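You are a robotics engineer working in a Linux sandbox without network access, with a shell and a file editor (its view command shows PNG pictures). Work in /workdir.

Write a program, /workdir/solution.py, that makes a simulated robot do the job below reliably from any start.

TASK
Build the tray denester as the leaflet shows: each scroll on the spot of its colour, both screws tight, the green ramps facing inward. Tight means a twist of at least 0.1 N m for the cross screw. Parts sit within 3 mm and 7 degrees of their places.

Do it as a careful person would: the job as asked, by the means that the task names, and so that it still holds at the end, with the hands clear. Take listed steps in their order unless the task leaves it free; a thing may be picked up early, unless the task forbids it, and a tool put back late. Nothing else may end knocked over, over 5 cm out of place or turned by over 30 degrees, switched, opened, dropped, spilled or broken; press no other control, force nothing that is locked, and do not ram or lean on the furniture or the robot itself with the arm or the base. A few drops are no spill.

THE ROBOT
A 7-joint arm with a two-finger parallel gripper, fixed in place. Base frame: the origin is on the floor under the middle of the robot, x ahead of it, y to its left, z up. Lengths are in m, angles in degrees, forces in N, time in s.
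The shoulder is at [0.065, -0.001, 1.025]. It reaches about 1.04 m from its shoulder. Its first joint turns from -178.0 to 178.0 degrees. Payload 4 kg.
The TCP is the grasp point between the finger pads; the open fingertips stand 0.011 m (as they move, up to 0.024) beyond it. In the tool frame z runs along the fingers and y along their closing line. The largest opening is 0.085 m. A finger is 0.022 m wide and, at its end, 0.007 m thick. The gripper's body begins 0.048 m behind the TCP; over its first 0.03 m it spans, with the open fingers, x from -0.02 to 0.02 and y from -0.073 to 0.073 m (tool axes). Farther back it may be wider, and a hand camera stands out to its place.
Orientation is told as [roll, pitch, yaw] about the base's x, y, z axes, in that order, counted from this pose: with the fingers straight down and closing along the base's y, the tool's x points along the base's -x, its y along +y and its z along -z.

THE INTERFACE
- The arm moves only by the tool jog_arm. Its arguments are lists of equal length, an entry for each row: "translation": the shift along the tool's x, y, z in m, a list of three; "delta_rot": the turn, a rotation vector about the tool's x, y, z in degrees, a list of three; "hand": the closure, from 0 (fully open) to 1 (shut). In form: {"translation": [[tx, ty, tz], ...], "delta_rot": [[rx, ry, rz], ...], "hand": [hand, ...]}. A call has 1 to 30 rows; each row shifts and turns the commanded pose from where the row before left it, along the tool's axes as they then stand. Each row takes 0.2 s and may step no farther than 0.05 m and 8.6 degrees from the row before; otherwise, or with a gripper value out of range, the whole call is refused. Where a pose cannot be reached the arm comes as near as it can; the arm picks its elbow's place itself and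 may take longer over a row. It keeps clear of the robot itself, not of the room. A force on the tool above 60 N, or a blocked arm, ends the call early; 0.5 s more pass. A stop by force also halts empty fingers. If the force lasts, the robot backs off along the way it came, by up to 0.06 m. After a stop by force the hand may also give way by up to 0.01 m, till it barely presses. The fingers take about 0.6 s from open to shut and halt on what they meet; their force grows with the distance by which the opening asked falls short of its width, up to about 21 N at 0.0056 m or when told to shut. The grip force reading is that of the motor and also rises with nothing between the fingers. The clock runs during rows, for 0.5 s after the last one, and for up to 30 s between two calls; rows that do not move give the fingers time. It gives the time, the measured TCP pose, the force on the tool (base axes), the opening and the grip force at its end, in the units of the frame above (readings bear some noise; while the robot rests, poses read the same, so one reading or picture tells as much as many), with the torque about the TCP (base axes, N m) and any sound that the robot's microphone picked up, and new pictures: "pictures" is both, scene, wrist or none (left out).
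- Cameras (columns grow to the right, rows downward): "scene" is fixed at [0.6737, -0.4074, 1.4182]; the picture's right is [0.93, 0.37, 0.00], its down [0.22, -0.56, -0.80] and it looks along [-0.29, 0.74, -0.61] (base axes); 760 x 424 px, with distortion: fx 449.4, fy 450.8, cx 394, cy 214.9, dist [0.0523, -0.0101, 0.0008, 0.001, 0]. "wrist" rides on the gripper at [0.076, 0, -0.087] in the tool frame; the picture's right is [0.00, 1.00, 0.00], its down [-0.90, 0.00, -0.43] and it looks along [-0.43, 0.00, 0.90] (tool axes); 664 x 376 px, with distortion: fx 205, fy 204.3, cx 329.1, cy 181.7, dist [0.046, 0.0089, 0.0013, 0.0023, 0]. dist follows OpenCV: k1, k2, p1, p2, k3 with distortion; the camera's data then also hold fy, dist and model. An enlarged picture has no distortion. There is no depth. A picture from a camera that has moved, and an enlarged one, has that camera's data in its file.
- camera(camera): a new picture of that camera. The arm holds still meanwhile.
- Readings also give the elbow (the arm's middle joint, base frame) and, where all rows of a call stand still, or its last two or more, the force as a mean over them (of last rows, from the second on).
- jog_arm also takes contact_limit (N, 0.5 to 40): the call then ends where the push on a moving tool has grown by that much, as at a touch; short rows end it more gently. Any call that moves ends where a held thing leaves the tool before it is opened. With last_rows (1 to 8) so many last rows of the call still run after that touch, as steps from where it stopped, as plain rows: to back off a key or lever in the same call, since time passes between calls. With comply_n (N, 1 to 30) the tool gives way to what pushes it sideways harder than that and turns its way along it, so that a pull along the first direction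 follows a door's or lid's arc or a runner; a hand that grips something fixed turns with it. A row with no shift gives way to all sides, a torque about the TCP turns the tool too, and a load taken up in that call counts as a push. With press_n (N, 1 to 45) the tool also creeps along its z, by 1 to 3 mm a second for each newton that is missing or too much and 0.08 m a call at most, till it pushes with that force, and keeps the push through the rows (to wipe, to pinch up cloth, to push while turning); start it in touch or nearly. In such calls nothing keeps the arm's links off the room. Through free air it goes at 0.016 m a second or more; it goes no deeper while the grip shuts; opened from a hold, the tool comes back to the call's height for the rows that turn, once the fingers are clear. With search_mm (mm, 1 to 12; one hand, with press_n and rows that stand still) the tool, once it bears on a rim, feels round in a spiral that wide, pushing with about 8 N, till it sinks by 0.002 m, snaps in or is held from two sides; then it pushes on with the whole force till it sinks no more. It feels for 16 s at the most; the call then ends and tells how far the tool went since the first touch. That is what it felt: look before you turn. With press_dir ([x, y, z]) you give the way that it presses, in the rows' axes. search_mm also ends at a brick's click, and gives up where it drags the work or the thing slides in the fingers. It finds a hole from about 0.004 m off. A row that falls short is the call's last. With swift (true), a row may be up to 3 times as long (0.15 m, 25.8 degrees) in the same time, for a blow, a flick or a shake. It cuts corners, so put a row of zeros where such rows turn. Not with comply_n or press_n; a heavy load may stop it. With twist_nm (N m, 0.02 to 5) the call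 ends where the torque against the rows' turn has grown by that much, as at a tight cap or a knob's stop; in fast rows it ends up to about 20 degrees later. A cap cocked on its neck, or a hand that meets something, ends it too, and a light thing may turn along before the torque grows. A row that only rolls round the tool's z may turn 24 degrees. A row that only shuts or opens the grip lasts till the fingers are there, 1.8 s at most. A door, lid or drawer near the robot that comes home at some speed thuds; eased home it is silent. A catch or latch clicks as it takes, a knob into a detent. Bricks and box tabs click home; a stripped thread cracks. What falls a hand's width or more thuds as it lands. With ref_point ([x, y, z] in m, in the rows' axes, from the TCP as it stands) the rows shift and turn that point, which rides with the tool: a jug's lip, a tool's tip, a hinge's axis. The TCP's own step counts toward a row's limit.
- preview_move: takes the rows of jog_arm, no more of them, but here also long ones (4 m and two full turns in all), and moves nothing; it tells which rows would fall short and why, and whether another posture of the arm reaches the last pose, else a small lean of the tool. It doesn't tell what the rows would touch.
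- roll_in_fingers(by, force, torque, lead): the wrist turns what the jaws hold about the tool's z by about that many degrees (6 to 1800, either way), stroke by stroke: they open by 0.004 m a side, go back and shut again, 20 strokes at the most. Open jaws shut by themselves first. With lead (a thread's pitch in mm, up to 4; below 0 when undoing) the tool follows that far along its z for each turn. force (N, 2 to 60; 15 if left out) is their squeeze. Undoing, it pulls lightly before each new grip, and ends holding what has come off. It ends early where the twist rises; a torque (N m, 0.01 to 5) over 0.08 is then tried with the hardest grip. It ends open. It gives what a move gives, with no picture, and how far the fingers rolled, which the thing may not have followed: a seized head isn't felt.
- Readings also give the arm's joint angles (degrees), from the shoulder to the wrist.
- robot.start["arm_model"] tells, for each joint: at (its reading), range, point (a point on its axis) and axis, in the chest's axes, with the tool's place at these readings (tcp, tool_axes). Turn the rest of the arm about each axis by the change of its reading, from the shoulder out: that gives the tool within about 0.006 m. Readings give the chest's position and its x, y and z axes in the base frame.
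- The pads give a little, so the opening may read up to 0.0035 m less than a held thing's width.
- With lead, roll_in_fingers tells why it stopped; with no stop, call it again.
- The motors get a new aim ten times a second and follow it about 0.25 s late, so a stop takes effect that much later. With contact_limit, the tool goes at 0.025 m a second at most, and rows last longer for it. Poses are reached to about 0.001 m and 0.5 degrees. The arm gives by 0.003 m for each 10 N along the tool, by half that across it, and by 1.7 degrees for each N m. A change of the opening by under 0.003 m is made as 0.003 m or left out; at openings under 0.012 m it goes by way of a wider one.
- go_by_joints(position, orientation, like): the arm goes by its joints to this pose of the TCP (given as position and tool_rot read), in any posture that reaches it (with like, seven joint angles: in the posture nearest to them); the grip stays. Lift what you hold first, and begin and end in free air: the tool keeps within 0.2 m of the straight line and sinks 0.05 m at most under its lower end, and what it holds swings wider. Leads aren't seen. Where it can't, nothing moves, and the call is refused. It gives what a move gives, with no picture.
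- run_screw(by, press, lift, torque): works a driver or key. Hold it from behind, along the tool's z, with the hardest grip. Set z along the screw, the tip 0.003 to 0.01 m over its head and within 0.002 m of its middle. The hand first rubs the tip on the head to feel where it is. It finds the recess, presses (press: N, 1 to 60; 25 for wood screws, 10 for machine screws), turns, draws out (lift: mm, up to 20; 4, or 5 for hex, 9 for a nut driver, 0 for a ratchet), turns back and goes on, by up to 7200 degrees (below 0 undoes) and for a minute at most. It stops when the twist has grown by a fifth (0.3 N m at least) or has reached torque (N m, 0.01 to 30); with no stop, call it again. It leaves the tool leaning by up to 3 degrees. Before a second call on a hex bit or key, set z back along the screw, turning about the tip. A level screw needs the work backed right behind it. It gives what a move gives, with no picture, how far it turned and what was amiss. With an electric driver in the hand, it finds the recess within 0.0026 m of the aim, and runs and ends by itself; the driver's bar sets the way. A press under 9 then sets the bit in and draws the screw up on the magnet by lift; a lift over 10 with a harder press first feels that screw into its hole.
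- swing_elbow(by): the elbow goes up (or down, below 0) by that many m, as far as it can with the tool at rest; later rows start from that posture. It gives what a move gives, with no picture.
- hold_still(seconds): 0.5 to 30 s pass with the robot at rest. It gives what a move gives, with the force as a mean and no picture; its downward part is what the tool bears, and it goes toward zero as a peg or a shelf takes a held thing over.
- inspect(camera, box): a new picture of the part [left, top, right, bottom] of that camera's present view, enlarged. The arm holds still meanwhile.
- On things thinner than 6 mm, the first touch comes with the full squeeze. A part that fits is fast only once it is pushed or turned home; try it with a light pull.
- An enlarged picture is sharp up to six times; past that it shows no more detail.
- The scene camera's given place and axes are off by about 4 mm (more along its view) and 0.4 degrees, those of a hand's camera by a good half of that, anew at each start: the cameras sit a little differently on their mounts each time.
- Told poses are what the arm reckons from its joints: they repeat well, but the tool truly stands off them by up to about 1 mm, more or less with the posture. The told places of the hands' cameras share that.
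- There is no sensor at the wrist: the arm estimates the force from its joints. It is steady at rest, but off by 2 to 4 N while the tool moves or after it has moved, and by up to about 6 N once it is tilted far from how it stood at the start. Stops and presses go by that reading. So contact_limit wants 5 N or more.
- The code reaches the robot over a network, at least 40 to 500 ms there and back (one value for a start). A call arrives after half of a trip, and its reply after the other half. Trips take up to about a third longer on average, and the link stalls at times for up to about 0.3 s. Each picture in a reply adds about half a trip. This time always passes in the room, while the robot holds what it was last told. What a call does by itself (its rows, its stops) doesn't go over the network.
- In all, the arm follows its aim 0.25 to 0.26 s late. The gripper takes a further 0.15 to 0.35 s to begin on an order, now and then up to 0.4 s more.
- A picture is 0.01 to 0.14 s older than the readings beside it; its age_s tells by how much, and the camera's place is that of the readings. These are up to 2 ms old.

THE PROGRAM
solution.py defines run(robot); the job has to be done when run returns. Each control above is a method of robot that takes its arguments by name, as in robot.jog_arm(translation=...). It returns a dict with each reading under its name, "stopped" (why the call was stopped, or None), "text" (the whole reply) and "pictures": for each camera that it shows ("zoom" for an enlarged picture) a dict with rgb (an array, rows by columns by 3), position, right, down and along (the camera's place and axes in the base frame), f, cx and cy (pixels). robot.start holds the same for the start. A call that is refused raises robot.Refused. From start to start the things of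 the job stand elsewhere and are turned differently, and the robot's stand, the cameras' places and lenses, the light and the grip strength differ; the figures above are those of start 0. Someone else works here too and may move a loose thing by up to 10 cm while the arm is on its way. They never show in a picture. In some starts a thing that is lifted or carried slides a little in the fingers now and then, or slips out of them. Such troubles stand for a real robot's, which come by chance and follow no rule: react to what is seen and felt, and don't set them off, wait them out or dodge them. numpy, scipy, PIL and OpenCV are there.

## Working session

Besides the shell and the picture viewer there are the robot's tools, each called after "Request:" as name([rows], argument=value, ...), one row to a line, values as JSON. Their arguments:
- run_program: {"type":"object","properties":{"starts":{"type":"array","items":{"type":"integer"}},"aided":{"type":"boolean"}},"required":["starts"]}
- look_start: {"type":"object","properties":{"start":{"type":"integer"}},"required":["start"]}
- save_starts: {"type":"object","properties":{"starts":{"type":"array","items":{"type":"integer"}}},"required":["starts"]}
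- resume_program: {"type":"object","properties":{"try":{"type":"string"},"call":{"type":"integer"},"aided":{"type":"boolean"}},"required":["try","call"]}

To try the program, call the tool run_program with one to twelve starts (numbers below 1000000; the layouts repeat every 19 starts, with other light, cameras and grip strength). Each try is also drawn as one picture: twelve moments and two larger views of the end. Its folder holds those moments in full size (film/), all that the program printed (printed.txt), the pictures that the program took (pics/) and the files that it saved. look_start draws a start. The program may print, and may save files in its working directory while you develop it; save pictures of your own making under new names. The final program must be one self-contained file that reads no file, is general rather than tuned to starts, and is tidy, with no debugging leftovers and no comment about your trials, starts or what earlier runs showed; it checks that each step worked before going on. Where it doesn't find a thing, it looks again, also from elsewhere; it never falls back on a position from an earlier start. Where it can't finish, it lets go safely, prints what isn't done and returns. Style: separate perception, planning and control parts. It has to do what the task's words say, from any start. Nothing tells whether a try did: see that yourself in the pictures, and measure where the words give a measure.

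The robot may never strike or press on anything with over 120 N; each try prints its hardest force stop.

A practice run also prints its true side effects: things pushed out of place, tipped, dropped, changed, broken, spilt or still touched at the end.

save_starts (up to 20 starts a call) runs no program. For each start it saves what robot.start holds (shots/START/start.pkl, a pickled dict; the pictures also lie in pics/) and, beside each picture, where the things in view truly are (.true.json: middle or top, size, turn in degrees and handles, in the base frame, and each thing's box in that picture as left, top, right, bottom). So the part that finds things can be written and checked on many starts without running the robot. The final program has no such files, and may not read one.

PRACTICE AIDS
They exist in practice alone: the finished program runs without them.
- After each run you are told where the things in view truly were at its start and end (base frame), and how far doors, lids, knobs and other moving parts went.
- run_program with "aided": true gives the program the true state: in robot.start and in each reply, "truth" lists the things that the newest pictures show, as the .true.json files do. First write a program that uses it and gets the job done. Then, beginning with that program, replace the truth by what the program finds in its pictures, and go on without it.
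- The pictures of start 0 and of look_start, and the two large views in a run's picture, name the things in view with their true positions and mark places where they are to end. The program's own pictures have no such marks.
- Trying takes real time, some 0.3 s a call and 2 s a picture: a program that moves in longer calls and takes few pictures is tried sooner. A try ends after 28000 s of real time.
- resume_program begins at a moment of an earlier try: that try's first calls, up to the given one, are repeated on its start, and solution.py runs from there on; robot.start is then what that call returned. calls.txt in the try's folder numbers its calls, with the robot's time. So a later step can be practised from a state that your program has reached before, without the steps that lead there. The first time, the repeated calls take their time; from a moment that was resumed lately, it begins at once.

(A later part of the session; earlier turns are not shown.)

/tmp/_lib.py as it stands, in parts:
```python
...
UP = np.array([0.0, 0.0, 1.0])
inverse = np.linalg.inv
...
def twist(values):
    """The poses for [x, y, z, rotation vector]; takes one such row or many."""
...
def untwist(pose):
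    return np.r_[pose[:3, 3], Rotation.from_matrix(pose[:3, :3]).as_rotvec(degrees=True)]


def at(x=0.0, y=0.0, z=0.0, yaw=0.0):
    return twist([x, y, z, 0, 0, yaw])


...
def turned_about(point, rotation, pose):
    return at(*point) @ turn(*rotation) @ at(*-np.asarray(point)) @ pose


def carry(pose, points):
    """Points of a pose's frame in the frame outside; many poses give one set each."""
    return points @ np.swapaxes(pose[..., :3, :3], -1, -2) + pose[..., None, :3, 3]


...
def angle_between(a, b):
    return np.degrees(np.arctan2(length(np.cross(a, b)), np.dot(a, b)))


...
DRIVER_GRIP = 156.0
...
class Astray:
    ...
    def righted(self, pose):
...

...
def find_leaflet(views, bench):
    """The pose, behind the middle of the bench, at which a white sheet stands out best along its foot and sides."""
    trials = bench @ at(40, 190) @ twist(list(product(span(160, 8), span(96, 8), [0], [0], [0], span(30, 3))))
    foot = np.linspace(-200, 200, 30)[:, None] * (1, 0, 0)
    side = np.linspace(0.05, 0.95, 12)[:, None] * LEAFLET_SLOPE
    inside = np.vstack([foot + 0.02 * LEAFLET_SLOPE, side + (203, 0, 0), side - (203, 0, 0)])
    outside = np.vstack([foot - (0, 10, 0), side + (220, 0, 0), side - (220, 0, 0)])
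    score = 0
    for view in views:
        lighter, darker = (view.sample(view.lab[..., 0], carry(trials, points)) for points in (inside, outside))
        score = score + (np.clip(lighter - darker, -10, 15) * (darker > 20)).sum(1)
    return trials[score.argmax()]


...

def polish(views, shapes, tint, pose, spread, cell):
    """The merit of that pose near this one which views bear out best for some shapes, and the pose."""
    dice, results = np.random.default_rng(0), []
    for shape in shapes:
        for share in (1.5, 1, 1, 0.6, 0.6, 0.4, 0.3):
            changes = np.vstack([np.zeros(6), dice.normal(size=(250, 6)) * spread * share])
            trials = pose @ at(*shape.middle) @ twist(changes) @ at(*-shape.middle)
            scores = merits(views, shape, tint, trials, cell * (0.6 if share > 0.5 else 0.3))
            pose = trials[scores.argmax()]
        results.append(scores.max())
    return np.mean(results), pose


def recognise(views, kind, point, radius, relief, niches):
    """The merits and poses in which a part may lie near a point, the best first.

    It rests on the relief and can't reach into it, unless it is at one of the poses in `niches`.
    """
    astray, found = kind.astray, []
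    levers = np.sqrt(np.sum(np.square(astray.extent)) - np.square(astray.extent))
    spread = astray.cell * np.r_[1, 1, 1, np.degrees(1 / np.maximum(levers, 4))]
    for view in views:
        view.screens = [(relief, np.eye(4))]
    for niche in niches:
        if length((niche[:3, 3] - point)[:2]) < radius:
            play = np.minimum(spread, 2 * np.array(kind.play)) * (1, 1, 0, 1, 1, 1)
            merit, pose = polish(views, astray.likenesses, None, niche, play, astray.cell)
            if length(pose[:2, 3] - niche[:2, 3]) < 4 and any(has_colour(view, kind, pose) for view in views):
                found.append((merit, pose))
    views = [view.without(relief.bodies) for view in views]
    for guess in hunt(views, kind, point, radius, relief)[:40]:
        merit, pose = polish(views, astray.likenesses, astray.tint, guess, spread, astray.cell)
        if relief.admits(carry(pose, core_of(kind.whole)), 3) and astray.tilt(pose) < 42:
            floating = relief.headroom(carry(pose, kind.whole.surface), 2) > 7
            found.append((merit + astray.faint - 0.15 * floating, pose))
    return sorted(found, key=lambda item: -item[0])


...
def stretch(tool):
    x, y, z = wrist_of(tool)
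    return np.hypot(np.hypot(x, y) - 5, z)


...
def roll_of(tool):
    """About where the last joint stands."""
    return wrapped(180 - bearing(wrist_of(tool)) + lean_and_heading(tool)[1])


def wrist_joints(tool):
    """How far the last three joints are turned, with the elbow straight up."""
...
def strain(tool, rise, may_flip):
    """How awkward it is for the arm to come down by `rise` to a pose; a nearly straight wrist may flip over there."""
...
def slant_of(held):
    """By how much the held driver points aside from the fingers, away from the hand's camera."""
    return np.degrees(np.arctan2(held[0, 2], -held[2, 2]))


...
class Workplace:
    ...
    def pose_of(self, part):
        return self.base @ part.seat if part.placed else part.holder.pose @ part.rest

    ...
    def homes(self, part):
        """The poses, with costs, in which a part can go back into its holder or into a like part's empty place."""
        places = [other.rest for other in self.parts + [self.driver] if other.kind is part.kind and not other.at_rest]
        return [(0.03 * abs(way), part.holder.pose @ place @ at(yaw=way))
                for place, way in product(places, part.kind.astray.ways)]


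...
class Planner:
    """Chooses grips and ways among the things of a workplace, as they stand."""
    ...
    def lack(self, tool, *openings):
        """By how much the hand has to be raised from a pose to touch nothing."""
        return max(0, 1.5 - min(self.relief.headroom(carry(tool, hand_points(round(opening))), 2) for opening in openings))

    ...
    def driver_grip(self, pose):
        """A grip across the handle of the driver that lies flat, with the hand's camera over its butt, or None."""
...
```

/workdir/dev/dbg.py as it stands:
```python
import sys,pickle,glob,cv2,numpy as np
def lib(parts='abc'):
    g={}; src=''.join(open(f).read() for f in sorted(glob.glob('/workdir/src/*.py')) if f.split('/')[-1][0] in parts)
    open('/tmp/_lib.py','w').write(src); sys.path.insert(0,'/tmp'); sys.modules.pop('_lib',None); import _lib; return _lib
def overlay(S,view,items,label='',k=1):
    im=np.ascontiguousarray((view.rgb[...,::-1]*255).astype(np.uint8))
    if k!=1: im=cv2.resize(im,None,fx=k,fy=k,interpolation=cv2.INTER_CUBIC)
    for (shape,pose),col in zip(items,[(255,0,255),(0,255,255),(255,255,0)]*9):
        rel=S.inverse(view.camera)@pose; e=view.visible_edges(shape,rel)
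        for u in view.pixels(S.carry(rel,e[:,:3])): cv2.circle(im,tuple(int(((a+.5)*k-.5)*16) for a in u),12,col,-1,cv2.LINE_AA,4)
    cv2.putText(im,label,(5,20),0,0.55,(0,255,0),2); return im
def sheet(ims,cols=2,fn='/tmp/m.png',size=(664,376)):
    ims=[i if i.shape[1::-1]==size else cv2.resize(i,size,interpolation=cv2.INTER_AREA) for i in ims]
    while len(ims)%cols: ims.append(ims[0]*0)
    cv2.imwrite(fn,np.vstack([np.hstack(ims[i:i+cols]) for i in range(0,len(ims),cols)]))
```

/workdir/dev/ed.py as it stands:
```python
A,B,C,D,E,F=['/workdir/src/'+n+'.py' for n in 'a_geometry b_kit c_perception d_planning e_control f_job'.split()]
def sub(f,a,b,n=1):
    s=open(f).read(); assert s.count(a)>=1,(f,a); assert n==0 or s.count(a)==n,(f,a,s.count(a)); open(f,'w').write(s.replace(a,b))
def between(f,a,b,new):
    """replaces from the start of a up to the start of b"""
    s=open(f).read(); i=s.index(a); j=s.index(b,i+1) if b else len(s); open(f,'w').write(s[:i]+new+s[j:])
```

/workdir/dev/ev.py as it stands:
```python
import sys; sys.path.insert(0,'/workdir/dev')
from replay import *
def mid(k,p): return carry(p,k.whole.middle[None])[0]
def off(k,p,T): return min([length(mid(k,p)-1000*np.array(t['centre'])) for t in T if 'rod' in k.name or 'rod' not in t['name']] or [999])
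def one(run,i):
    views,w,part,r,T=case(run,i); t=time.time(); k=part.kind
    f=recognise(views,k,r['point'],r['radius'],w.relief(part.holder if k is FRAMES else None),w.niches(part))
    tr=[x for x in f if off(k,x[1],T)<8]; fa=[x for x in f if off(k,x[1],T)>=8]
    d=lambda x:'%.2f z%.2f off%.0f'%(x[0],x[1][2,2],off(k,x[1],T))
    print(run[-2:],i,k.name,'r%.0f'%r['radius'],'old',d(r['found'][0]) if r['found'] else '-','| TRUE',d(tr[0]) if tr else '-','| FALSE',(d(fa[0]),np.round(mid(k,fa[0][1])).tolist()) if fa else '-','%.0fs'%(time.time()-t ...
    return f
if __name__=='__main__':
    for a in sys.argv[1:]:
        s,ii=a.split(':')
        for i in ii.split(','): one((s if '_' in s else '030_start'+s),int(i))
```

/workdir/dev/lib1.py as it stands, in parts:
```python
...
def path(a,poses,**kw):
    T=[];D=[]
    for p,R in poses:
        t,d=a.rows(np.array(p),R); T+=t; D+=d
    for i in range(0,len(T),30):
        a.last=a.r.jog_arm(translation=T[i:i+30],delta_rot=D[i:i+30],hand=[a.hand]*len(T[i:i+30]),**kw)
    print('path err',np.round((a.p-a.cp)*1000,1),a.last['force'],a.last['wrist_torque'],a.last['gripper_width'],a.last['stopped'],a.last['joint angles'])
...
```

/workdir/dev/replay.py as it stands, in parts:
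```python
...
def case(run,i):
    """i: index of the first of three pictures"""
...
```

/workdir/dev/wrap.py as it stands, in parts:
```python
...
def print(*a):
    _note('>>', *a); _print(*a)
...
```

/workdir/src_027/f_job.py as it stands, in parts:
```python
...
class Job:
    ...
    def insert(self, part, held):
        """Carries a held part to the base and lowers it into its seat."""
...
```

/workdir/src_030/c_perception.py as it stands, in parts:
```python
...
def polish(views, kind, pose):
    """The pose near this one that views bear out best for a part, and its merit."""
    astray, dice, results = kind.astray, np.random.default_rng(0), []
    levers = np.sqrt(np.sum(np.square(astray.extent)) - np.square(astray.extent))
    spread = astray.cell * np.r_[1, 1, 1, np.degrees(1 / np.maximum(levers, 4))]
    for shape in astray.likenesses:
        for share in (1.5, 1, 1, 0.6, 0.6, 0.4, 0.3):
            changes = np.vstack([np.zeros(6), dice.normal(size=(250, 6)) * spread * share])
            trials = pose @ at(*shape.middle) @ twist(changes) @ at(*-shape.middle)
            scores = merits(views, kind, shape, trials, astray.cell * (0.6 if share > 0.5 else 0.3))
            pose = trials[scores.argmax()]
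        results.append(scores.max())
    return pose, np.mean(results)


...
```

```bash
cd /workdir; cat > /tmp/e3.py <<'EOF'
import sys; sys.path.insert(0,'/workdir/dev')
from ed import *
sub(C,'''def polish(views, shapes, tint, pose, spread, cell):
    """The merit of that pose near this one which views bear out best for some shapes, and the pose."""
    dice, results = np.random.default_rng(0), []
    for shape in shapes:
''','''def polish(views, astray, pose, play=None):
    """The merit of that pose near this one which views bear out best for a part, and the pose.

    With `play`, the part stands in a niche: it can only shift and tilt a little about its foot.
    """
    levers = np.sqrt(np.sum(np.square(astray.extent)) - np.square(astray.extent))
    spread = astray.cell * np.r_[1, 1, 1, np.degrees(1 / np.maximum(levers, 4))]
    pivot, tint = at(*astray.likenesses[0].middle), astray.tint
    if play is not None:
        spread, pivot, tint = np.array([1, 1, 0, 3 * play[3], 3 * play[4], play[5]]), at(), None
    dice, results = np.random.default_rng(0), []
    for shape in astray.likenesses:
''')
sub(C,"pose @ at(*shape.middle) @ twist(changes) @ at(*-shape.middle)","pose @ pivot @ twist(changes) @ inverse(pivot)")
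sub(C,"trials, cell * (0.6 if","trials, astray.cell * (0.6 if")
sub(C,'''    levers = np.sqrt(np.sum(np.square(astray.extent)) - np.square(astray.extent))
    spread = astray.cell * np.r_[1, 1, 1, np.degrees(1 / np.maximum(levers, 4))]
    for view in views:''','''    for view in views:''')
sub(C,'''            play = np.minimum(spread, 2 * np.array(kind.play)) * (1, 1, 0, 1, 1, 1)
            merit, pose = polish(views, astray.likenesses, None, niche, play, astray.cell)
''','''            merit, pose = polish(views, astray, niche, kind.play)
''')
sub(C,"polish(views, astray.likenesses, astray.tint, guess, spread, astray.cell)","polish(views, astray, guess)")
EOF
python /tmp/e3.py; python dev/ev.py 20:220 33:125 21:98 > /tmp/o1.txt 2>&1 & cat > /tmp/t1.py <<'EOF'
import sys; sys.path.insert(0,'/workdir/dev')
from replay import *
views,w,part,r,T=case('030_start20',65); k=part.kind; pose=k.astray.righted(r['found'][0][1]); pl=Planner(w,part)
g=pl.driver_grip(pose); print('held',untwist(g.held).round(1),slant_of(g.held))
home=w.pose_of(part); gh=Planner(w).driver_grip(home); print('home grip',None if gh is None else (untwist(gh.held).round(1),slant_of(gh.held)))
held=g.held; pivot=carry(held,np.array([[0,0,DRIVER_GRIP]]))[0]
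held=turned_about(pivot,(0,slant_of(held)-(90 if gh is None else slant_of(gh.held)),0),held)
for c,h in w.homes(part):
    t=h@inverse(held); print(round(c,1),'lean%.0f str%.0f lack%.1f'%(angle_between(t[:3,2],-UP),stretch(t),Planner(w).lack(t,40,31)),np.round(wrist_joints(t)),round(roll_of(t)),round(strain(t,40,True)))
EOF
sleep 2; python /tmp/t1.py; wait; cat /tmp/o1.txt; grep -n "swing_driver\|tip\|gauge" runs/030_start20/log.txt | cut -c1-170 | head -20
```

```text
held [-156.     0.    19.6   -0.    93.5   -0. ] 86.5
home grip (array([-156. ,    0.5,   20.7,   -2.3,   93.5,   -2.4]), np.float64(86.50478472907355))
0.0 lean0 str716 lack0.0 [ 0. 81. 90.] -90 7
0.2 lean6 str749 lack2.1 [  0. 100.  90.] -90 1040
0.2 lean6 str683 lack2.1 [ 0. 64. 90.] -90 3
0.4 lean12 str782 lack4.7 [  0. 105.  91.] -91 1072
0.4 lean12 str650 lack4.7 [ 0. 50. 89.] -89 3
0.5 lean18 str814 lack7.1 [  0. 110.  91.] -91 1106
0.5 lean18 str617 lack7.1 [ 0. 37. 89.] -89 3
0.7 lean24 str844 lack9.2 [  0. 115.  91.] -91 1138
0.7 lean24 str586 lack20.7 [ 0. 25. 88.] -88 8
0.9 lean30 str874 lack11.1 [  0. 120.  92.] -92 1170
0.9 lean30 str555 lack31.1 [ 2. 13. 86.] -88 14
1.1 lean36 str902 lack12.8 [  0. 125.  92.] -92 1199
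1.1 lean36 str528 lack40.0 [45.  1. 42.] -87 20
1.3 lean42 str928 lack14.1 [  1. 130.  93.] -92 1228
1.3 lean42 str503 lack49.7 [174.  11.  87.] -87 30
20 220 guide rod r48 old 0.59 z0.99 off15 | TRUE 0.65 z0.99 off1 | FALSE ('0.61 z0.99 off14', [551.0, 435.0, 827.0]) 27s
33 125 end guide r36 old 0.95 z1.00 off1 | TRUE 0.88 z1.00 off1 | FALSE ('0.44 z0.93 off8', [657.0, 66.0, 789.0]) 24s
21 98 cross screw r25 old 0.62 z0.98 off36 | TRUE 0.74 z0.22 off1 | FALSE ('0.48 z1.00 off37', [562.0, 157.0, 771.0]) 13s
275:253 t824  swing_driver<use_driver [655.2, 7.3, 937.1] [0.2, -0.3, -89.9] w31.6 F [0.1, -0.3, -0.8] j [-6, 61, 5, 74, 86]   
278:   fit look_at_tip BIT pic 69 sup 0.76 d [4.2, -0.3, -0.0, 0.0, -0.0, -0.0] at [719.6, 37.9, 829.5]
280:258 t831  feel<gauge [718.2, 45.0, 983.2] [-0.1, 0.3, -89.9] w31.6 F [-0.6, -0.8, 0.1] j [-6, 28, 5, 95, 84] STOP stopped in row 7: the force on the tool changed by a
281:   fit look_at_tip BIT pic 70 sup 0.96 d [0.1, 0.1, -0.0, 0.0, -0.0, 0.0] at [718.5, 41.6, 814.9]
282:   fit gauge SCREW pic 70 sup 1.00 d [0.7, -0.1, 0.0, 0.0, -0.0, -0.0] at [718.9, 59.9, 800.4]
305:   fit look_at_tip BIT pic 71 sup 0.82 d [-1.6, 0.3, -0.0, 0.0, -0.0, 0.0] at [718.2, 45.1, 829.9]
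307:284 t905  feel<gauge [717.5, 44.9, 980.2] [-0.2, 0.4, -90.1] w31.6 F [-0.3, 0.5, 0.0] j [0, 29, 0, 95, 86] STOP stopped in row 8: the force on the tool changed by as 
308:   fit look_at_tip BIT pic 72 sup 0.93 d [0.6, 0.0, -0.0, 0.0, 0.0, 0.0] at [717.8, 42.8, 814.9]
309:   fit gauge SCREW pic 72 sup 0.99 d [0.1, 0.2, 0.0, -0.0, -0.0, -0.0] at [719.2, 60.4, 800.4]
358:   fit look_at_tip BIT pic 73 sup 0.93 d [-5.9, -0.4, -0.0, 0.0, -0.0, -0.0] at [591.1, 48.0, 830.1]
360:336 t1013  feel<gauge [590.8, 40.2, 976.0] [-0.2, -0.4, -89.9] w31.6 F [0.4, -0.6, 2.3] j [-13, 72, 8, 74, 79] STOP stopped in row 8: the force on the tool changed by
361:   fit look_at_tip BIT pic 74 sup 0.97 d [-1.1, -0.1, -0.0, 0.0, 0.0, 0.0] at [590.7, 42.8, 814.9]
362:   fit gauge SCREW pic 74 sup 0.94 d [0.3, 0.4, 0.0, 0.0, -0.0, -0.0] at [591.4, 60.1, 800.4]
385:   fit look_at_tip BIT pic 75 sup 0.93 d [2.4, -0.1, 0.0, -0.0, -0.0, -0.0] at [592.2, 39.7, 829.9]
387:362 t1086  feel<gauge [591.1, 41.9, 970.5] [0.0, 0.0, -90.0] w31.3 F [0.0, -0.8, 0.3] j [-10, 73, 6, 72, 80] STOP stopped in row 8: the force on the tool changed by a
388:   fit look_at_tip BIT pic 76 sup 0.97 d [-1.7, -0.1, -0.0, 0.0, 0.0, 0.0] at [591.4, 44.9, 814.9]
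389:   fit gauge SCREW pic 76 sup 0.94 d [-0.2, 0.5, 0.0, 0.0, 0.0, -0.0] at [591.5, 60.5, 800.4]
435:409 t1188  swing_driver<use_driver [655.7, 182.1, 907.2] [0.2, 58.0, -89.7] w31.3 F [-1.3, 2.2, 0.1] j [-39, 69, -26, 61, 108]   
```

```bash
cd /workdir; ls; wc -l src/*.py; cat dev/build.sh; ls runs | tail -20
```

```text
dev
pics
runs
shots
solution.py
src
src_027
src_030
start0
   308 src/a_geometry.py
   283 src/b_kit.py
   521 src/c_perception.py
   383 src/d_planning.py
   137 src/e_control.py
   506 src/f_job.py
  2138 total
#!/bin/bash
# build.sh [final | extra.py]
cd /workdir
if [ "$1" = final ]; then cat src/*.py > solution.py; else cat src/*.py dev/wrap.py $1 > solution.py; fi
python -m pyflakes solution.py 2>/dev/null; python -c "import ast;ast.parse(open('solution.py').read())"; wc -l solution.py
027_start8
028_start1
028_start5
028_start6
029_start11
029_start2
029_start3
029_start4
029_start5
029_start8
030_start20
030_start21
030_start26
030_start28
030_start30
030_start32
030_start33
030_start35
030_start36
030_start37
```

```bash
cd /workdir; cat src/a_geometry.py src/b_kit.py
```

```text
"""Builds the tray denester from the parts on the two boards, in the leaflet's order.

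Lengths are in mm and angles in degrees; a pose is a 4 x 4 matrix. The file has five parts:
geometry, the kit's shapes, perception, planning and control, and the job that ties them up.
"""
from contextlib import suppress
from copy import copy
from dataclasses import dataclass, field
from functools import cache, cached_property
from itertools import combinations, product

import cv2
import numpy as np
from scipy.ndimage import map_coordinates, maximum_filter1d
from scipy.optimize import least_squares
from scipy.spatial import ConvexHull, cKDTree
from scipy.spatial.transform import Rotation


class Trouble(Exception):
    """A step didn't work out; it may be tried again."""


class Lost(Exception):
    """The job can't be finished."""


# ======================================================================================
# Geometry
# ======================================================================================

UP = np.array([0.0, 0.0, 1.0])
inverse = np.linalg.inv
length = np.linalg.norm


def rigid(axes, origin):
    pose = np.eye(4)
    pose[:3, :3], pose[:3, 3] = axes, origin
    return pose


def twist(values):
    """The poses for [x, y, z, rotation vector]; takes one such row or many."""
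    values = np.asarray(values, float)
    poses = np.tile(np.eye(4), values.shape[:-1] + (1, 1))
    poses[..., :3, :3] = Rotation.from_rotvec(values[..., 3:], degrees=True).as_matrix()
    poses[..., :3, 3] = values[..., :3]
    return poses


def untwist(pose):
    return np.r_[pose[:3, 3], Rotation.from_matrix(pose[:3, :3]).as_rotvec(degrees=True)]


def at(x=0.0, y=0.0, z=0.0, yaw=0.0):
    return twist([x, y, z, 0, 0, yaw])


def turn(x=0.0, y=0.0, z=0.0):
    return twist([0, 0, 0, x, y, z])


def raised(pose, height):
    return at(z=height) @ pose


def turned_about(point, rotation, pose):
    return at(*point) @ turn(*rotation) @ at(*-np.asarray(point)) @ pose


def carry(pose, points):
    """Points of a pose's frame in the frame outside; many poses give one set each."""
    return points @ np.swapaxes(pose[..., :3, :3], -1, -2) + pose[..., None, :3, 3]


def unit(vectors):
    return vectors / (length(vectors, axis=-1, keepdims=True) + 1e-12)


def yaw_of(pose):
    return bearing(pose[:, 0])


def bearing(vector):
    return np.degrees(np.arctan2(vector[1], vector[0]))


def angle_between(a, b):
    return np.degrees(np.arctan2(length(np.cross(a, b)), np.dot(a, b)))


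def wrapped(angle):
    return (angle + 180) % 360 - 180


def span(limit, step):
    """Evenly spaced values from -limit to limit, the smallest first."""
    count = int(round(limit / step))
    return sorted(np.arange(-count, count + 1) * step, key=abs)


def thinned(features, gap):
    """The indices of those rows that have no earlier one of them within `gap`."""
    tree, free, kept = cKDTree(features), np.ones(len(features), bool), []
    for k, feature in enumerate(features):
        if free[k]:
            kept.append(k)
            free[tree.query_ball_point(feature, gap)] = False
    return kept


def some(rows, count):
    return rows[np.linspace(0, len(rows) - 1, count).astype(int)]


def segment(a, b, spacing):
    """Points along a straight edge, each as [x, y, z, tangent]."""
    a, b = np.asarray(a, float), np.asarray(b, float)
    count = max(1, int(length(b - a) / spacing))
    share = (np.arange(count)[:, None] + 0.5) / count
    return np.c_[a + share * (b - a), np.tile(unit(b - a), (count, 1))]


def circle(x, y, z, radius, spacing=2.0):
    angle = np.linspace(0, 2 * np.pi, max(16, int(6.3 * radius / spacing)), endpoint=False)
    c, s = np.cos(angle), np.sin(angle)
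    return np.c_[x + radius * c, y + radius * s, z + 0 * c, -s, c, 0 * c]


def rectangle(x, y, z, half_x, half_y, spacing=4.0):
    corners = [(x + i * half_x, y + j * half_y, z) for i, j in ((-1, -1), (1, -1), (1, 1), (-1, 1))]
    return np.vstack([segment(corners[k - 1], corners[k], spacing) for k in range(4)])


class Block:
    """A convex solid with flat faces."""

    def __init__(self, corners, spacing=3.0):
        corners = np.array(list(corners), float)
        self.planes = np.unique(ConvexHull(corners).equations.round(5), axis=0)
        on = abs(corners @ self.planes[:, :3].T + self.planes[:, 3]) < 0.01
        self.lines = np.vstack([segment(corners[i], corners[j], spacing)
                                for i, j in combinations(range(len(corners)), 2)
                                if (on[i] & on[j]).sum() > 1])
        self.hull = np.vstack([corners, self.lines[:, :3]])

    def edges(self, eye):
        return self.lines

    def contains(self, points):
        return (points @ self.planes[:, :3].T + self.planes[:, 3]).max(-1) < -0.15


class Lathe:
    """A round solid about z, from (radius, z) pairs going up; `rims` are those that show.

    `lines` run along it: -1 and 1 are its two sides, and those between are the streaks on shiny metal.
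    """

    def __init__(self, profile, rims, spacing=2.0, lines=(-1, 1)):
        self.profile, self.spacing, self.lines = np.array(profile, float), spacing, lines
        self.rims = [circle(0, 0, profile[k][1], profile[k][0], spacing) for k in rims]
        self.hull = np.vstack([circle(0, 0, z, radius, 4)[:, :3] for radius, z in profile])

    def edges(self, eye):
        found = list(self.rims)
        for (r0, z0), (r1, z1) in zip(self.profile, self.profile[1:]):
            if z1 == z0:
                continue
            cosine = (r0 + (r1 - r0) / (z1 - z0) * (eye[2] - z0)) / (np.hypot(*eye[:2]) + 1e-9)
            for side in self.lines if abs(cosine) < 1 else ():
                angle = np.arctan2(eye[1], eye[0]) + side * np.arccos(cosine)
                c, s = np.cos(angle), np.sin(angle)
                found.append(segment((r0 * c, r0 * s, z0), (r1 * c, r1 * s, z1), self.spacing))
        return np.vstack(found or [np.zeros((0, 6))])

    def contains(self, points):
        radius, z = self.profile.T
        limit = np.interp(points[..., 2], z, radius, left=0, right=0)
        return np.hypot(points[..., 0], points[..., 1]) < limit - 0.15


class Coil:
    """A round ridge that winds about z in whole turns from the x side; `way` is 1 or -1.

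    Its edges show only outside the radius `core`.
    """

    def __init__(self, radius, thickness, z0, pitch, turns, way, core=0.0):
        self.radius, self.thickness, self.core = radius, thickness, core
        self.z0, self.pitch, self.turns, self.way = z0, pitch, turns, way
        share = np.linspace(0, turns, 50 * turns)
        c, s = np.cos(2 * np.pi * share), way * np.sin(2 * np.pi * share)
        self.spine = np.c_[radius * c, radius * s, z0 + pitch * share]
        self.course = unit(np.gradient(self.spine, axis=0))
        self.hull = self.spine + thickness * np.c_[c, s, 0 * c]

    def edges(self, eye):
        aside = self.thickness * unit(np.cross(self.course, eye - self.spine))
        flanks = [self.spine + side * aside for side in (-1, 1)]
        edges = np.vstack([np.c_[flank, unit(np.gradient(flank, axis=0))] for flank in flanks])
        return edges[np.hypot(edges[:, 0], edges[:, 1]) > self.core]

    def contains(self, points):
        share = self.way * np.arctan2(points[..., 1], points[..., 0]) / (2 * np.pi) % 1
        level = (points[..., 2] - self.z0) / self.pitch - share
        off = (level - np.clip(level.round(), 0, self.turns - 1)) * self.pitch
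        return np.hypot(np.hypot(points[..., 0], points[..., 1]) - self.radius, off) < self.thickness - 0.15


class Shape:
    """Solids, further edges that lie on them, and upright holes, each as (x, y, z of its rim, radius).

    `bulk` holds further solids, whose edges aren't looked for, and `hollow` is the free room under them.
    """

    def __init__(self, solids=(), marks=(), holes=(), bulk=(), hollow=None):
        self.solids, self.matter = list(solids), list(solids) + list(bulk)
        self.holes, self.hollow = holes, hollow
        self.marks = list(marks) + [circle(*hole, 1.2) for hole in holes]

    def edges(self, eye):
        return np.vstack([solid.edges(eye) for solid in self.solids] + self.marks)

    def contains(self, points):
        inside = np.zeros(points.shape[:-1], bool)
        for solid in self.solids:
            inside |= solid.contains(points)
        for x, y, _, radius in self.holes:
            inside &= np.hypot(points[..., 0] - x, points[..., 1] - y) > radius + 1.5
        return inside

    @cached_property
    def outline(self):
        """Points on all the edges that may show."""
        eyes = ((900, 0, 0), (0, 900, 0))
        return np.unique(np.vstack([self.edges(np.array(eye, float))[:, :3] for eye in eyes]), axis=0)

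    @cached_property
    def surface(self):
        """Points all round the shape, to keep the hand clear of."""
        return np.vstack([solid.hull for solid in self.matter] + ([self.outline[::2]] if self.solids else []))

    @cached_property
    def middle(self):
        return (self.outline.min(0) + self.outline.max(0)) / 2

    def resting(self, attitude):
        """The pose in which the shape, turned to an attitude, rests on the plane z = 0 over the origin."""
        pose = attitude @ at(*-self.middle)
        return raised(pose, -carry(pose, self.surface)[:, 2].min())


def box(half_x, half_y, z0, z1, spacing=3.0, x=0.0, y=0.0):
    return Block(product((x - half_x, x + half_x), (y - half_y, y + half_y), (z0, z1)), spacing)


def peg(x, y, radius, z0, z1):
    return Block(np.vstack([circle(x, y, z, radius)[::2, :3] for z in (z0, z1)]), 6)


class Relief:
    """The heights, mm by mm, of shapes that stand at their poses on a level ground."""

    HALF = 1200

    def __init__(self, bodies, ground):
        self.bodies = bodies
        self.points = np.vstack([carry(pose, shape.surface) for shape, pose in bodies] or [np.zeros((0, 3))])
        heights = np.full((2 * self.HALF, 2 * self.HALF), ground, np.float32)
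        for hull in (carry(pose, solid.hull) for shape, pose in bodies for solid in shape.matter):
            cells, faces = self.cells(hull), np.unique(ConvexHull(hull).equations.round(4), axis=0)
            outline = cv2.convexHull(cells - cells.min(0))
            cover = cv2.fillConvexPoly(np.zeros(np.ptp(cells, axis=0)[::-1] + 1, np.uint8), outline, 1)
            x, y = (np.argwhere(cover)[:, ::-1] + cells.min(0)).T
            a, b, c, d = some(faces[faces[:, 2] > 0.2], 8).T[..., None]
            tops = (-(a * (x - self.HALF) + b * (y - self.HALF) + d) / c).min(0)
            heights[y, x] = np.maximum(heights[y, x], np.minimum(tops, hull[:, 2].max()))
        self.maps = {0: heights}

    def cells(self, points):
        return np.clip(points[..., :2] + self.HALF + 0.5, 0, 2 * self.HALF - 1).astype(np.int32)

    def height(self, points, margin=0):
        """The greatest height within `margin` of each point."""
        if margin not in self.maps:
            disc = cv2.getStructuringElement(cv2.MORPH_ELLIPSE, (2 * margin + 1, 2 * margin + 1))
            self.maps[margin] = cv2.dilate(self.maps[0], disc)
        cells = self.cells(points)
        return self.maps[margin][cells[..., 1], cells[..., 0]]

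    def headroom(self, points, margin=0):
        """How far the points could sink before one touches something."""
        return (points[:, 2] - self.height(points, margin)).min()

    def admits(self, points, slack):
        """Whether all the points are in free air or in a hollow, to within `slack`."""
        free = points[:, 2] > self.height(points) - slack
        for shape, pose in self.bodies:
            if shape.hollow:
                free |= shape.hollow.contains(carry(inverse(pose), points))
        return free.all()

    def contains(self, points):
        return points[..., 2] < self.height(points) - 2


# ======================================================================================
# The kit and the hand: shapes, places and grips
# ======================================================================================

CORNERS = list(product((-1, 1), (-1, 1)))
DOWN = turn(y=180)
BENCH_HEIGHT = 740.0
FINGERTIP = 24.0

# The base's frame lies in the middle of its plate's top, x along the bench, y away from the robot.
PLATE_HEIGHT = 30.0
POST = np.array([0.0, -64.0, 35.0])
BAR_TOP = 45.0
SLOT_WALL = 67.5
BASE = Shape(marks=[circle(40 * i, 67.3 * j, 0.1, 19.4, 3) for i, j in CORNERS]
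             + [circle(80.2 * i, 54.1 * j, 24.6, 10.8) for i, j in CORNERS]
             + [rectangle(40 * i, 64 * j, 11.5, 4.75, 4.75, 3) for i, j in CORNERS]
             + [circle(0, 64 * j, POST[2], 7.5) for j in (-1, 1)]
             + [rectangle(80 * i, 0, 15, 5.5, 14.3, 3) for i in (-1, 1)]
             + [rectangle(0, 0, 0, 67.3, 47, 6)],
             bulk=[solid for i in (-1, 1) for solid in (
                 box(107.5, 22.5, -30, 0, 5, y=69.5 * i), box(20, 47, -30, 0, 5, x=87.5 * i),
                 box(12, 21.5, 0, 15, 4, x=80 * i), peg(0, 64 * i, 7.5, 0, POST[2]))]
             + [solid for i, j in CORNERS for solid in (
                 peg(80 * i, 54 * j, 11, 0, 24.6), box(4.8, 4.8, 0, 11.5, 5, 40 * i, 64 * j),
                 box(11, 11, -30, -24, 6, 118 * i, 72 * j))],
             hollow=box(110, 95, -33, -5))
BASE_PATTERN = [("blue" if i == j else "yellow", PLATE_HEIGHT, [(40 * i, 67 * j, 16, 16, 1)]) for i, j in CORNERS]

# Every other frame lies in the middle of the thing's underside; the driver's lies at its tip
# and the leaflet's in the middle of its foot.
LEAFLET_SLOPE = np.array([0.0, 145.0, 260.0])  # from the middle of its foot to the middle of its top
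LEAFLET = Shape(bulk=[box(222, 9, 0, 32.5 * step, 15, y=18 * step - 17) for step in range(1, 9)])
LEAFLET_FACE = np.array([(x, -12, 0) + share * LEAFLET_SLOPE for x in span(220, 20) for share in np.linspace(0, 1, 12)])
BOARD = Shape([box(130, 70, 0, 20, 6)])
FITTED_BOARD = Shape(BOARD.solids, bulk=[box(3.5, 20, 20, 27, 5, x, -34) for x in (-89, -49, 49, 89)]
                     + [peg(x, 35, 5, 20, 34) for x in (-100, -45)] + [box(10, 19, 20, 34, 5, x, 35) for x in (25, 95)])
BOARD_PATTERN = [("tan", 20, [(0, 0, 130, 70, 1), (-145, 0, 10, 70, -0.25), (145, 0, 10, 70, -0.25),
                              (0, -85, 130, 10, -0.25), (0, 85, 130, 10, -0.25)])]
BAR = Shape([box(53.2, 11.1, 0, 9.9)], holes=[(-40, 0, 9, 4.5), (0, 0, 9, 3.25), (40, 0, 9, 4.5)])
SCREW = Shape([Lathe([(5.35, 16), (5.35, 18.5), (4.3, 19.8)], [1, 2], 0.8)])
WHOLE_SCREW = Shape([Lathe(SCREW.solids[0].profile, [0, 1, 2], 0.8), Lathe([(2.5, 0), (3, 0.5), (3, 16)], [1], 0.8)])
GUIDE = Shape([Block([(x, y, z) for y in (-19.9, 19.9)
                      for x, z in ((11.9, 14.3), (11.9, 65.8), (3, 65.8), (-11.9, 33.3), (-11.9, 14.3))], 2)])
WHOLE_GUIDE = Shape(GUIDE.solids + [box(5, 13.8, 0, 14.3, 2)])
ROD = Shape([Lathe([(6, 0), (6, 124)], [0, 1], 2.5),
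             Lathe([(4, 124), (4, 138.1), (1.55, 140.6)], [1, 2], 1.0)])
FRAME = Shape(marks=[rectangle(0, 0, 9.5, 94, 66), rectangle(0, 0, 9.5, 71.2, 41.5)],
              holes=[(80 * i, 54 * j, 8, 4.3) for i, j in CORNERS],
              bulk=[solid for i in (-1, 1) for solid in (
                  box(94, 12.2, 0, 9.5, 5, y=53.8 * i), box(11.4, 41.5, 0, 9.5, 5, x=82.6 * i))])
FRAME_REST = Shape(bulk=[box(6, 72, 0, 12, 5, x=45 * i) for i in (-1, 1)] + [box(39, 8, 0, 8, 5)])
FRAME_PATTERN = [("red", 21, [(0, -54, 94, 11, 0.25), (0, 54, 94, 11, 0.25), (-82, 0, 11, 42, 0.25),
                              (82, 0, 11, 42, 0.25), (0, 0, 60, 30, -1)])]
DRIVER = Shape([Lathe([(0.5, 0), (3, 4.5), (3, 102.4)], [1], 1.5),
                Lathe([(5, 102.4), (10.5, 103), (12.9, 107), (13, 112), (11.9, 120), (12.3, 127), (15.2, 143),
                       (15.7, 152), (15.9, 194), (15, 199), (10, 202.7)], [-1], 2.5)],
               [circle(0, 0, 15.3, 3, 1), circle(0, 0, 126.8, 12.3), circle(0, 0, 187.7, 15.9)])
BIT = Shape([Lathe([(3, 4.5), (3, 40)], [], 0.8)],
            [circle(0, 0, 16.5, 3, 0.4)] + [segment((0, 3 * j, 4.4), (0, j, 3), 0.4) for j in (-1, 1)])
DRIVER_PATTERN = [("blue", 18, [(43, 0, 10, 9, 1)]), ("dark", 18, [(0, 0, 26, 11, 1), (0, 30, 26, 6, -0.3), (0, -30, 26, 6, -0.3)]),
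                  ("blue", 18, [(-38, 0, 6, 10, 1)])]
DRIVER_GRIP = 156.0
DRIVER_WIDTH = 31.7
DRIVER_LYING = at(DRIVER_GRIP, 0, 6.6) @ turn(y=-86.5)


def scroll_shape(way):
    return Shape([Lathe([(15.5, 0), (15.5, 32.5), (14.1, 34)], [0, 1]),
                  Lathe([(4, 34), (4, 46), (2.5, 47.6)], [1, 2], 1.0),
                  Coil(17.2, 1.25, 3.4, 8.85, 3, way, 17.6)])


def scroll_likeness(way):
    """A scroll as it shows from all sides."""
    return Shape([Lathe([(15.5, 0), (15.5, 32.5), (14.1, 34)], [0, 1], 1.2),
                  Lathe([(4, 34), (4, 46), (2.5, 47.6)], [1], 1.0, (-1, 0, 1)),
                  Coil(16.1, 2.2, 3.4, 8.85, 3, way)], [rectangle(0, 0, 0, 5, 5, 0.8)])


def rod_likeness(lines):
    return Shape([Lathe([(6, 0), (6, 124)], [], 1 + 0.6 * len(lines), lines),
                  Lathe([(4, 124), (4, 138.1), (1.55, 140.6)], [1], 0.5 * len(lines), lines)],
                 [circle(0, 0, z, 6, 0.9) for z in (0, 124)])


def finger_extent(z, opening):
    """How far a finger reaches along the tool's x and y at a level of the tool's z."""
    knuckle, half = 61 + opening / 7, opening / 2
    return (np.interp(z, [-48, -15, -14], [20, 18, 11]),
            np.interp(z, [-48, -15, 14, 23], [knuckle, half + 27, half + 13, half + 7]))


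def finger_gap(points, opening):
    """How far points in the tool's frame are from the fingers and the gripper; inside is below 0."""
    x, y, z = abs(points[..., 0]), abs(points[..., 1]), points[..., 2]
    wide, outer = finger_extent(z, opening)
    return np.max([x - wide, y - outer, np.where(z > -48, opening / 2, -99) - y, z - 23, -78 - z], axis=0)


def hand_gap(points, opening):
    """The same for the whole hand, with its body and its camera."""
    x, y, z = np.moveaxis(points, -1, 0)
    body = np.maximum(np.hypot(x, y) - 46, z + 70)
    camera = np.max([abs(x - 15) - 80, abs(y) - 32, z + 72], axis=0)
    return np.min([finger_gap(points, opening), body, camera], axis=0)


@cache
def hand_points(opening):
    """Points all over the hand, in the tool's frame."""
    points = list(product(np.linspace(-65, 95, 21), np.linspace(-32, 32, 9), [-72]))
    points += [point for z in range(-70, -360, -12) for point in circle(0, 0, z, 48, 12)[:, :3]]
    for z in (23.5, 19, 14, 7, 0, -7, -15, -25, -36, -48, -60):
        wide, outer = finger_extent(z, opening)
        across = np.linspace(opening / 2, outer, 3 + int(24 - z) // 12)
        points += product(np.linspace(-wide, wide, 7), np.r_[across, -across], [z])
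    return np.array(points)


def grips(point, pad, spins, pitches=(0,), cost=0.0):
    """Poses of the hand, with their costs, that have `point` between the pads, `pad` beyond the TCP."""
    return [(at(*point, spin) @ DOWN @ turn(y=pitch) @ at(z=-pad - 0.1 * abs(pitch)), cost + 0.5 * abs(pitch))
            for spin, pitch in product(spins, pitches)]


def pinches(heights, best, width, spins=(0,), x=0.0):
    """Frames with y along a closing line through a part, each with the part's width there and a cost."""
    return [(at(x, 0, z, spin), width, 0.3 * abs(z - best)) for z, spin in product(heights, spins)]


@dataclass(eq=False)
class Astray:
    """How a sort of part is found and taken when it has left its holder."""
    likenesses: list        # its shape for the search: first the one that is found most easily, last the truest
    cell: float             # the step of the search
    extent: tuple           # its half sizes along those axes whose direction shows
    lies: list              # the attitudes in which it can rest
    pinches: list           # where it can be gripped, the best first
    tint: tuple = None      # what shows on it, a colour or "glint", and lines inside it along which that shows
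    faint: float = 0.0      # by how much its edges show less than those of other parts
    lays: list = ()         # the attitudes in which it may be laid down to be gripped anew, the best first
    shallower: float = 6.0  # how much higher than in its holder it may be gripped
    hole: float = 0.0       # the depth of its hole in the holder
    fall: float = 0.0       # how much of that it slides down by itself
    ways: tuple = (0, 180)  # the turns about its z with which it goes back into the holder
    round: bool = False

    @cached_property
    def attitudes(self):
        """Its lies in all directions and tilted, as finely as the search needs."""
        tilts = sorted((tilt for tilt in product(span(33, 3), repeat=2) if length(tilt) < 34), key=length)
        yaws = twist([(0, 0, 0, 0, 0, yaw) for yaw in range(0, 360, 2)])
        spins = (0, 90, 180, 270) if self.round and self.extent[0] else (0,)
        poses = np.concatenate([turn(*tilt) @ yaws @ lie @ at(yaw=spin)
                                for tilt, lie, spin in product(tilts, self.lies, spins)])
        return poses[thinned((poses[:, :3, :3] * self.extent).reshape(-1, 9), 2.2 * self.cell)]

    def righted(self, pose):
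        """The same pose, but with its x upward if it is round and doesn't stand upright."""
        return pose @ at(yaw=bearing(pose[2])) if self.round and pose[2, 2] < 0.7 else pose

    def tilt(self, pose):
        """By how much a pose is tilted from the nearest lie."""
        if self.round:
            return min(abs(angle_between(pose[2, :3], UP) - angle_between(lie[2, :3], UP)) for lie in self.lies)
        return min(angle_between(pose[2, :3], lie[2, :3]) for lie in self.lies)


@dataclass(eq=False)
class Kind:
    """What all parts of one sort share."""
    name: str
    shape: Shape     # as it shows in its holder and in its seat
    whole: Shape
    colour: str      # "" for bare metal or white
    width: float     # between the pads
    depth: float     # how far it goes into its seat
    spins: tuple     # turns about z with which it fits its seat
    play: tuple      # how far it may sit from its place in its holder
    clarity: float   # the share of its edges that has to show there
    grips: list
    astray: Astray


ROUND = tuple(range(0, 360, 45))
ANY_WAY = tuple(span(180, 15)[:-1])
LYING = turn(y=-90)
SCROLLS = {colour: Kind(
    f"{colour} scroll", scroll_shape(way), scroll_shape(way), colour, 35.3, 12, (0,), (3, 3, 0.5, 0.2, 0.2, 0.3), 0.7,
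    grips((0, 0, 20), 12.5, (35, 145), span(10, 10)) + grips((0, 0, 20), 12.5, (215, 325), span(10, 10), 10),
    Astray([scroll_likeness(way)], 2, (4, 0, 26), [at(), LYING, turn(y=-150)],
           pinches((23, 28, 16), 23, 35.3) + pinches((23,), 23, 35.3, (45, -45, 90, -90)),
           (colour, [circle(0, 0, z, 13) for z in (3, 17, 31)]), lays=[LYING], shallower=12, ways=ANY_WAY, round=True))
    for colour, way in (("blue", -1), ("yellow", 1))}
BARS = Kind(
    "bearing bar", BAR, BAR, "", 22, 13, (0, 180), (3, 3, 0.5, 0.2, 0.2, 3), 0.7,
    [grip for x in span(8, 8) for grip in grips((x, 0, 5), 16, (0, 180), span(10, 10), 0.5 * abs(x))],
    Astray([BAR], 2, (53, 11, 0), [at(), turn(x=90)], [(at(x, 0, 5), 22, 0.3 * abs(x)) for x in span(48, 16)]))
SCREWS = Kind(
    "cross screw", SCREW, WHOLE_SCREW, "", 10.4, 11, ROUND, (3, 3, 0.3, 0.01, 0.01, 0.01), 0.6,
    grips((0, 0, 18), 21, ROUND),
    Astray([WHOLE_SCREW], 1, (0, 0, 12), [turn(y=-79), DOWN],
           pinches((17.3,), 17.3, 10.4) + [(at(z=10) @ turn(x=90), 19.6, 15), (at(z=7), 6, 25)],
           ("glint", [circle(0, 0, z, radius) for z, radius in ((2, 2), (7, 2), (12, 2), (18, 4))]),
           faint=0.15, lays=[turn(y=-79)], shallower=1, hole=13, fall=8.5, ways=ANY_WAY, round=True))
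GUIDE_LIES = [turn(y=90), turn(x=90), turn(x=-90), turn(y=-115)]
GUIDES = Kind(
    "end guide", GUIDE, WHOLE_GUIDE, "green", 40, 13, (0,), (3, 3, 0.5, 0.5, 0.5, 3), 0.7,
    grips((5, 0, 45), 13, (0,), span(24, 6)) + grips((5, 0, 45), 13, (180,), span(24, 6), 3),
    Astray([WHOLE_GUIDE], 3, (0, 20, 30), [at()] + GUIDE_LIES,
           pinches((38,), 38, 40, x=3) + pinches((28, 20), 28, 23.8, (90,)) + pinches((26, 50), 38, 40, x=4)
           + [(at(0, y, 26, 90), 23.8, 12) for y in (-13, 13)],
           ("green", [rectangle(x, 0, z, half, 17) for x, z, half in ((0, 17, 9), (0, 32, 9), (7.5, 63, 2))]),
           lays=GUIDE_LIES, shallower=12, hole=12, fall=5.5))
RODS = Kind(
    "guide rod", ROD, ROD, "", 11.9, 25, ROUND, (3, 3, 0.5, 1, 1, 0.01), 0.65,
    grips((0, 0, 107), 12, (90, 270), span(24, 6)),
    Astray([rod_likeness((-1, -0.3, 0, 0.3, 1)), rod_likeness((-1, 1))], 2, (0, 0, 70), [at(), LYING],
           pinches((70, 84, 56, 98, 112, 42, 28), 70, 11.9), lays=[LYING], shallower=12, hole=17, fall=7.5, ways=ANY_WAY, round=True))
FRAMES = Kind(
    "top frame", FRAME, FRAME, "red", 23.5, 17, (0, 180), (3, 3, 0.7, 0.2, 0.2, 3), 0.5,
    [grip for side in (-1, 1) for grip in grips((0, 54 * side, 5), 13, (0, 180), span(24, 6))
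     + grips((82.6 * side, 0, 5), 13, (90, 270), span(30, 6), 6)],
    Astray([FRAME], 4, (94, 66, 0), [at()],
           [(at(yaw=yaw) @ at(x, y, 5), 23.5, 0.2 * (abs(x) + y - 54))
            for yaw, y in ((0, 54), (180, 54), (90, 82.6), (270, 82.6)) for x in span(22, 22)],
           ("red", [rectangle(0, 0, 5, 82.6, 54)])))
DRIVERS = Kind(
    "driver", DRIVER, DRIVER, "", DRIVER_WIDTH, 0, (0,), (3, 3, 0.5, 0.01, 0.2, 3), 0.5, [],
    Astray([DRIVER], 3, (0, 0, 100), [turn(y=-86.5)], pinches((156, 170, 184), 156, DRIVER_WIDTH),
           ways=span(42, 6), round=True))


@dataclass(eq=False)
class Holder:
    """What lies loose on the bench and holds parts. It is found by `shape`, which lies on its spot as `lie`."""
    name: str
    shape: Shape
    pattern: list
    body: Shape
    lie: np.ndarray = field(default_factory=at)
    ways: tuple = (0,)
    pose: np.ndarray = None


@dataclass(eq=False)
class Part:
    """`rest` is its pose on its holder's spot and `seat` its pose on the base."""
    kind: Kind
    holder: Holder
    rest: np.ndarray
    seat: np.ndarray = None
    held: np.ndarray = None       # its pose in the tool's frame, while it is in the hand
    last_near: np.ndarray = None  # the point near which it lies, once it has left its holder
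    placed: bool = False
    misses: list = field(default_factory=list)  # points at which it seemed to lie but couldn't be had

    @property
    def at_rest(self):
        return self.held is None and self.last_near is None and not self.placed


def parts_list():
    """The parts in the leaflet's order."""
    left = Holder("board with the scrolls and rods", BOARD, BOARD_PATTERN, BOARD)
    right = Holder("board with the bars, screws and guides", BOARD, BOARD_PATTERN, FITTED_BOARD)
    frame = Holder("top frame", FRAME, FRAME_PATTERN, FRAME_REST, at(z=12))
    far_first = ((1, 1), (-1, 1), (1, -1), (-1, -1))
    row = (99, 33, -33, -99)
    return ([Part(SCROLLS["blue" if i == j else "yellow"], left, at(x, -35, 20), at(40 * i, 64 * j))
             for x, (i, j) in zip(row, far_first)]
            + [Part(BARS, right, at(-69 * j, -35, 27), at(0, 64 * j, POST[2])) for j in (1, -1)]
            + [Part(SCREWS, right, at(x, 35, 21), at(0, 64 * j, 34)) for x, j in ((-100, 1), (-45, -1))]
            + [Part(GUIDES, right, at(x, 35, 22), at(yaw=yaw) @ at(80, 0, 2)) for x, yaw in ((25, 180), (95, 0))]
            + [Part(RODS, left, at(x, 35, 3), at(80 * i, 54 * j)) for x, (i, j) in zip(row, far_first)]
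            + [Part(FRAMES, frame, frame.lie, at(z=124))])


def driver_part():
    return Part(DRIVERS, Holder("driver", DRIVER, DRIVER_PATTERN, None, DRIVER_LYING, (0, 180)), DRIVER_LYING)
```

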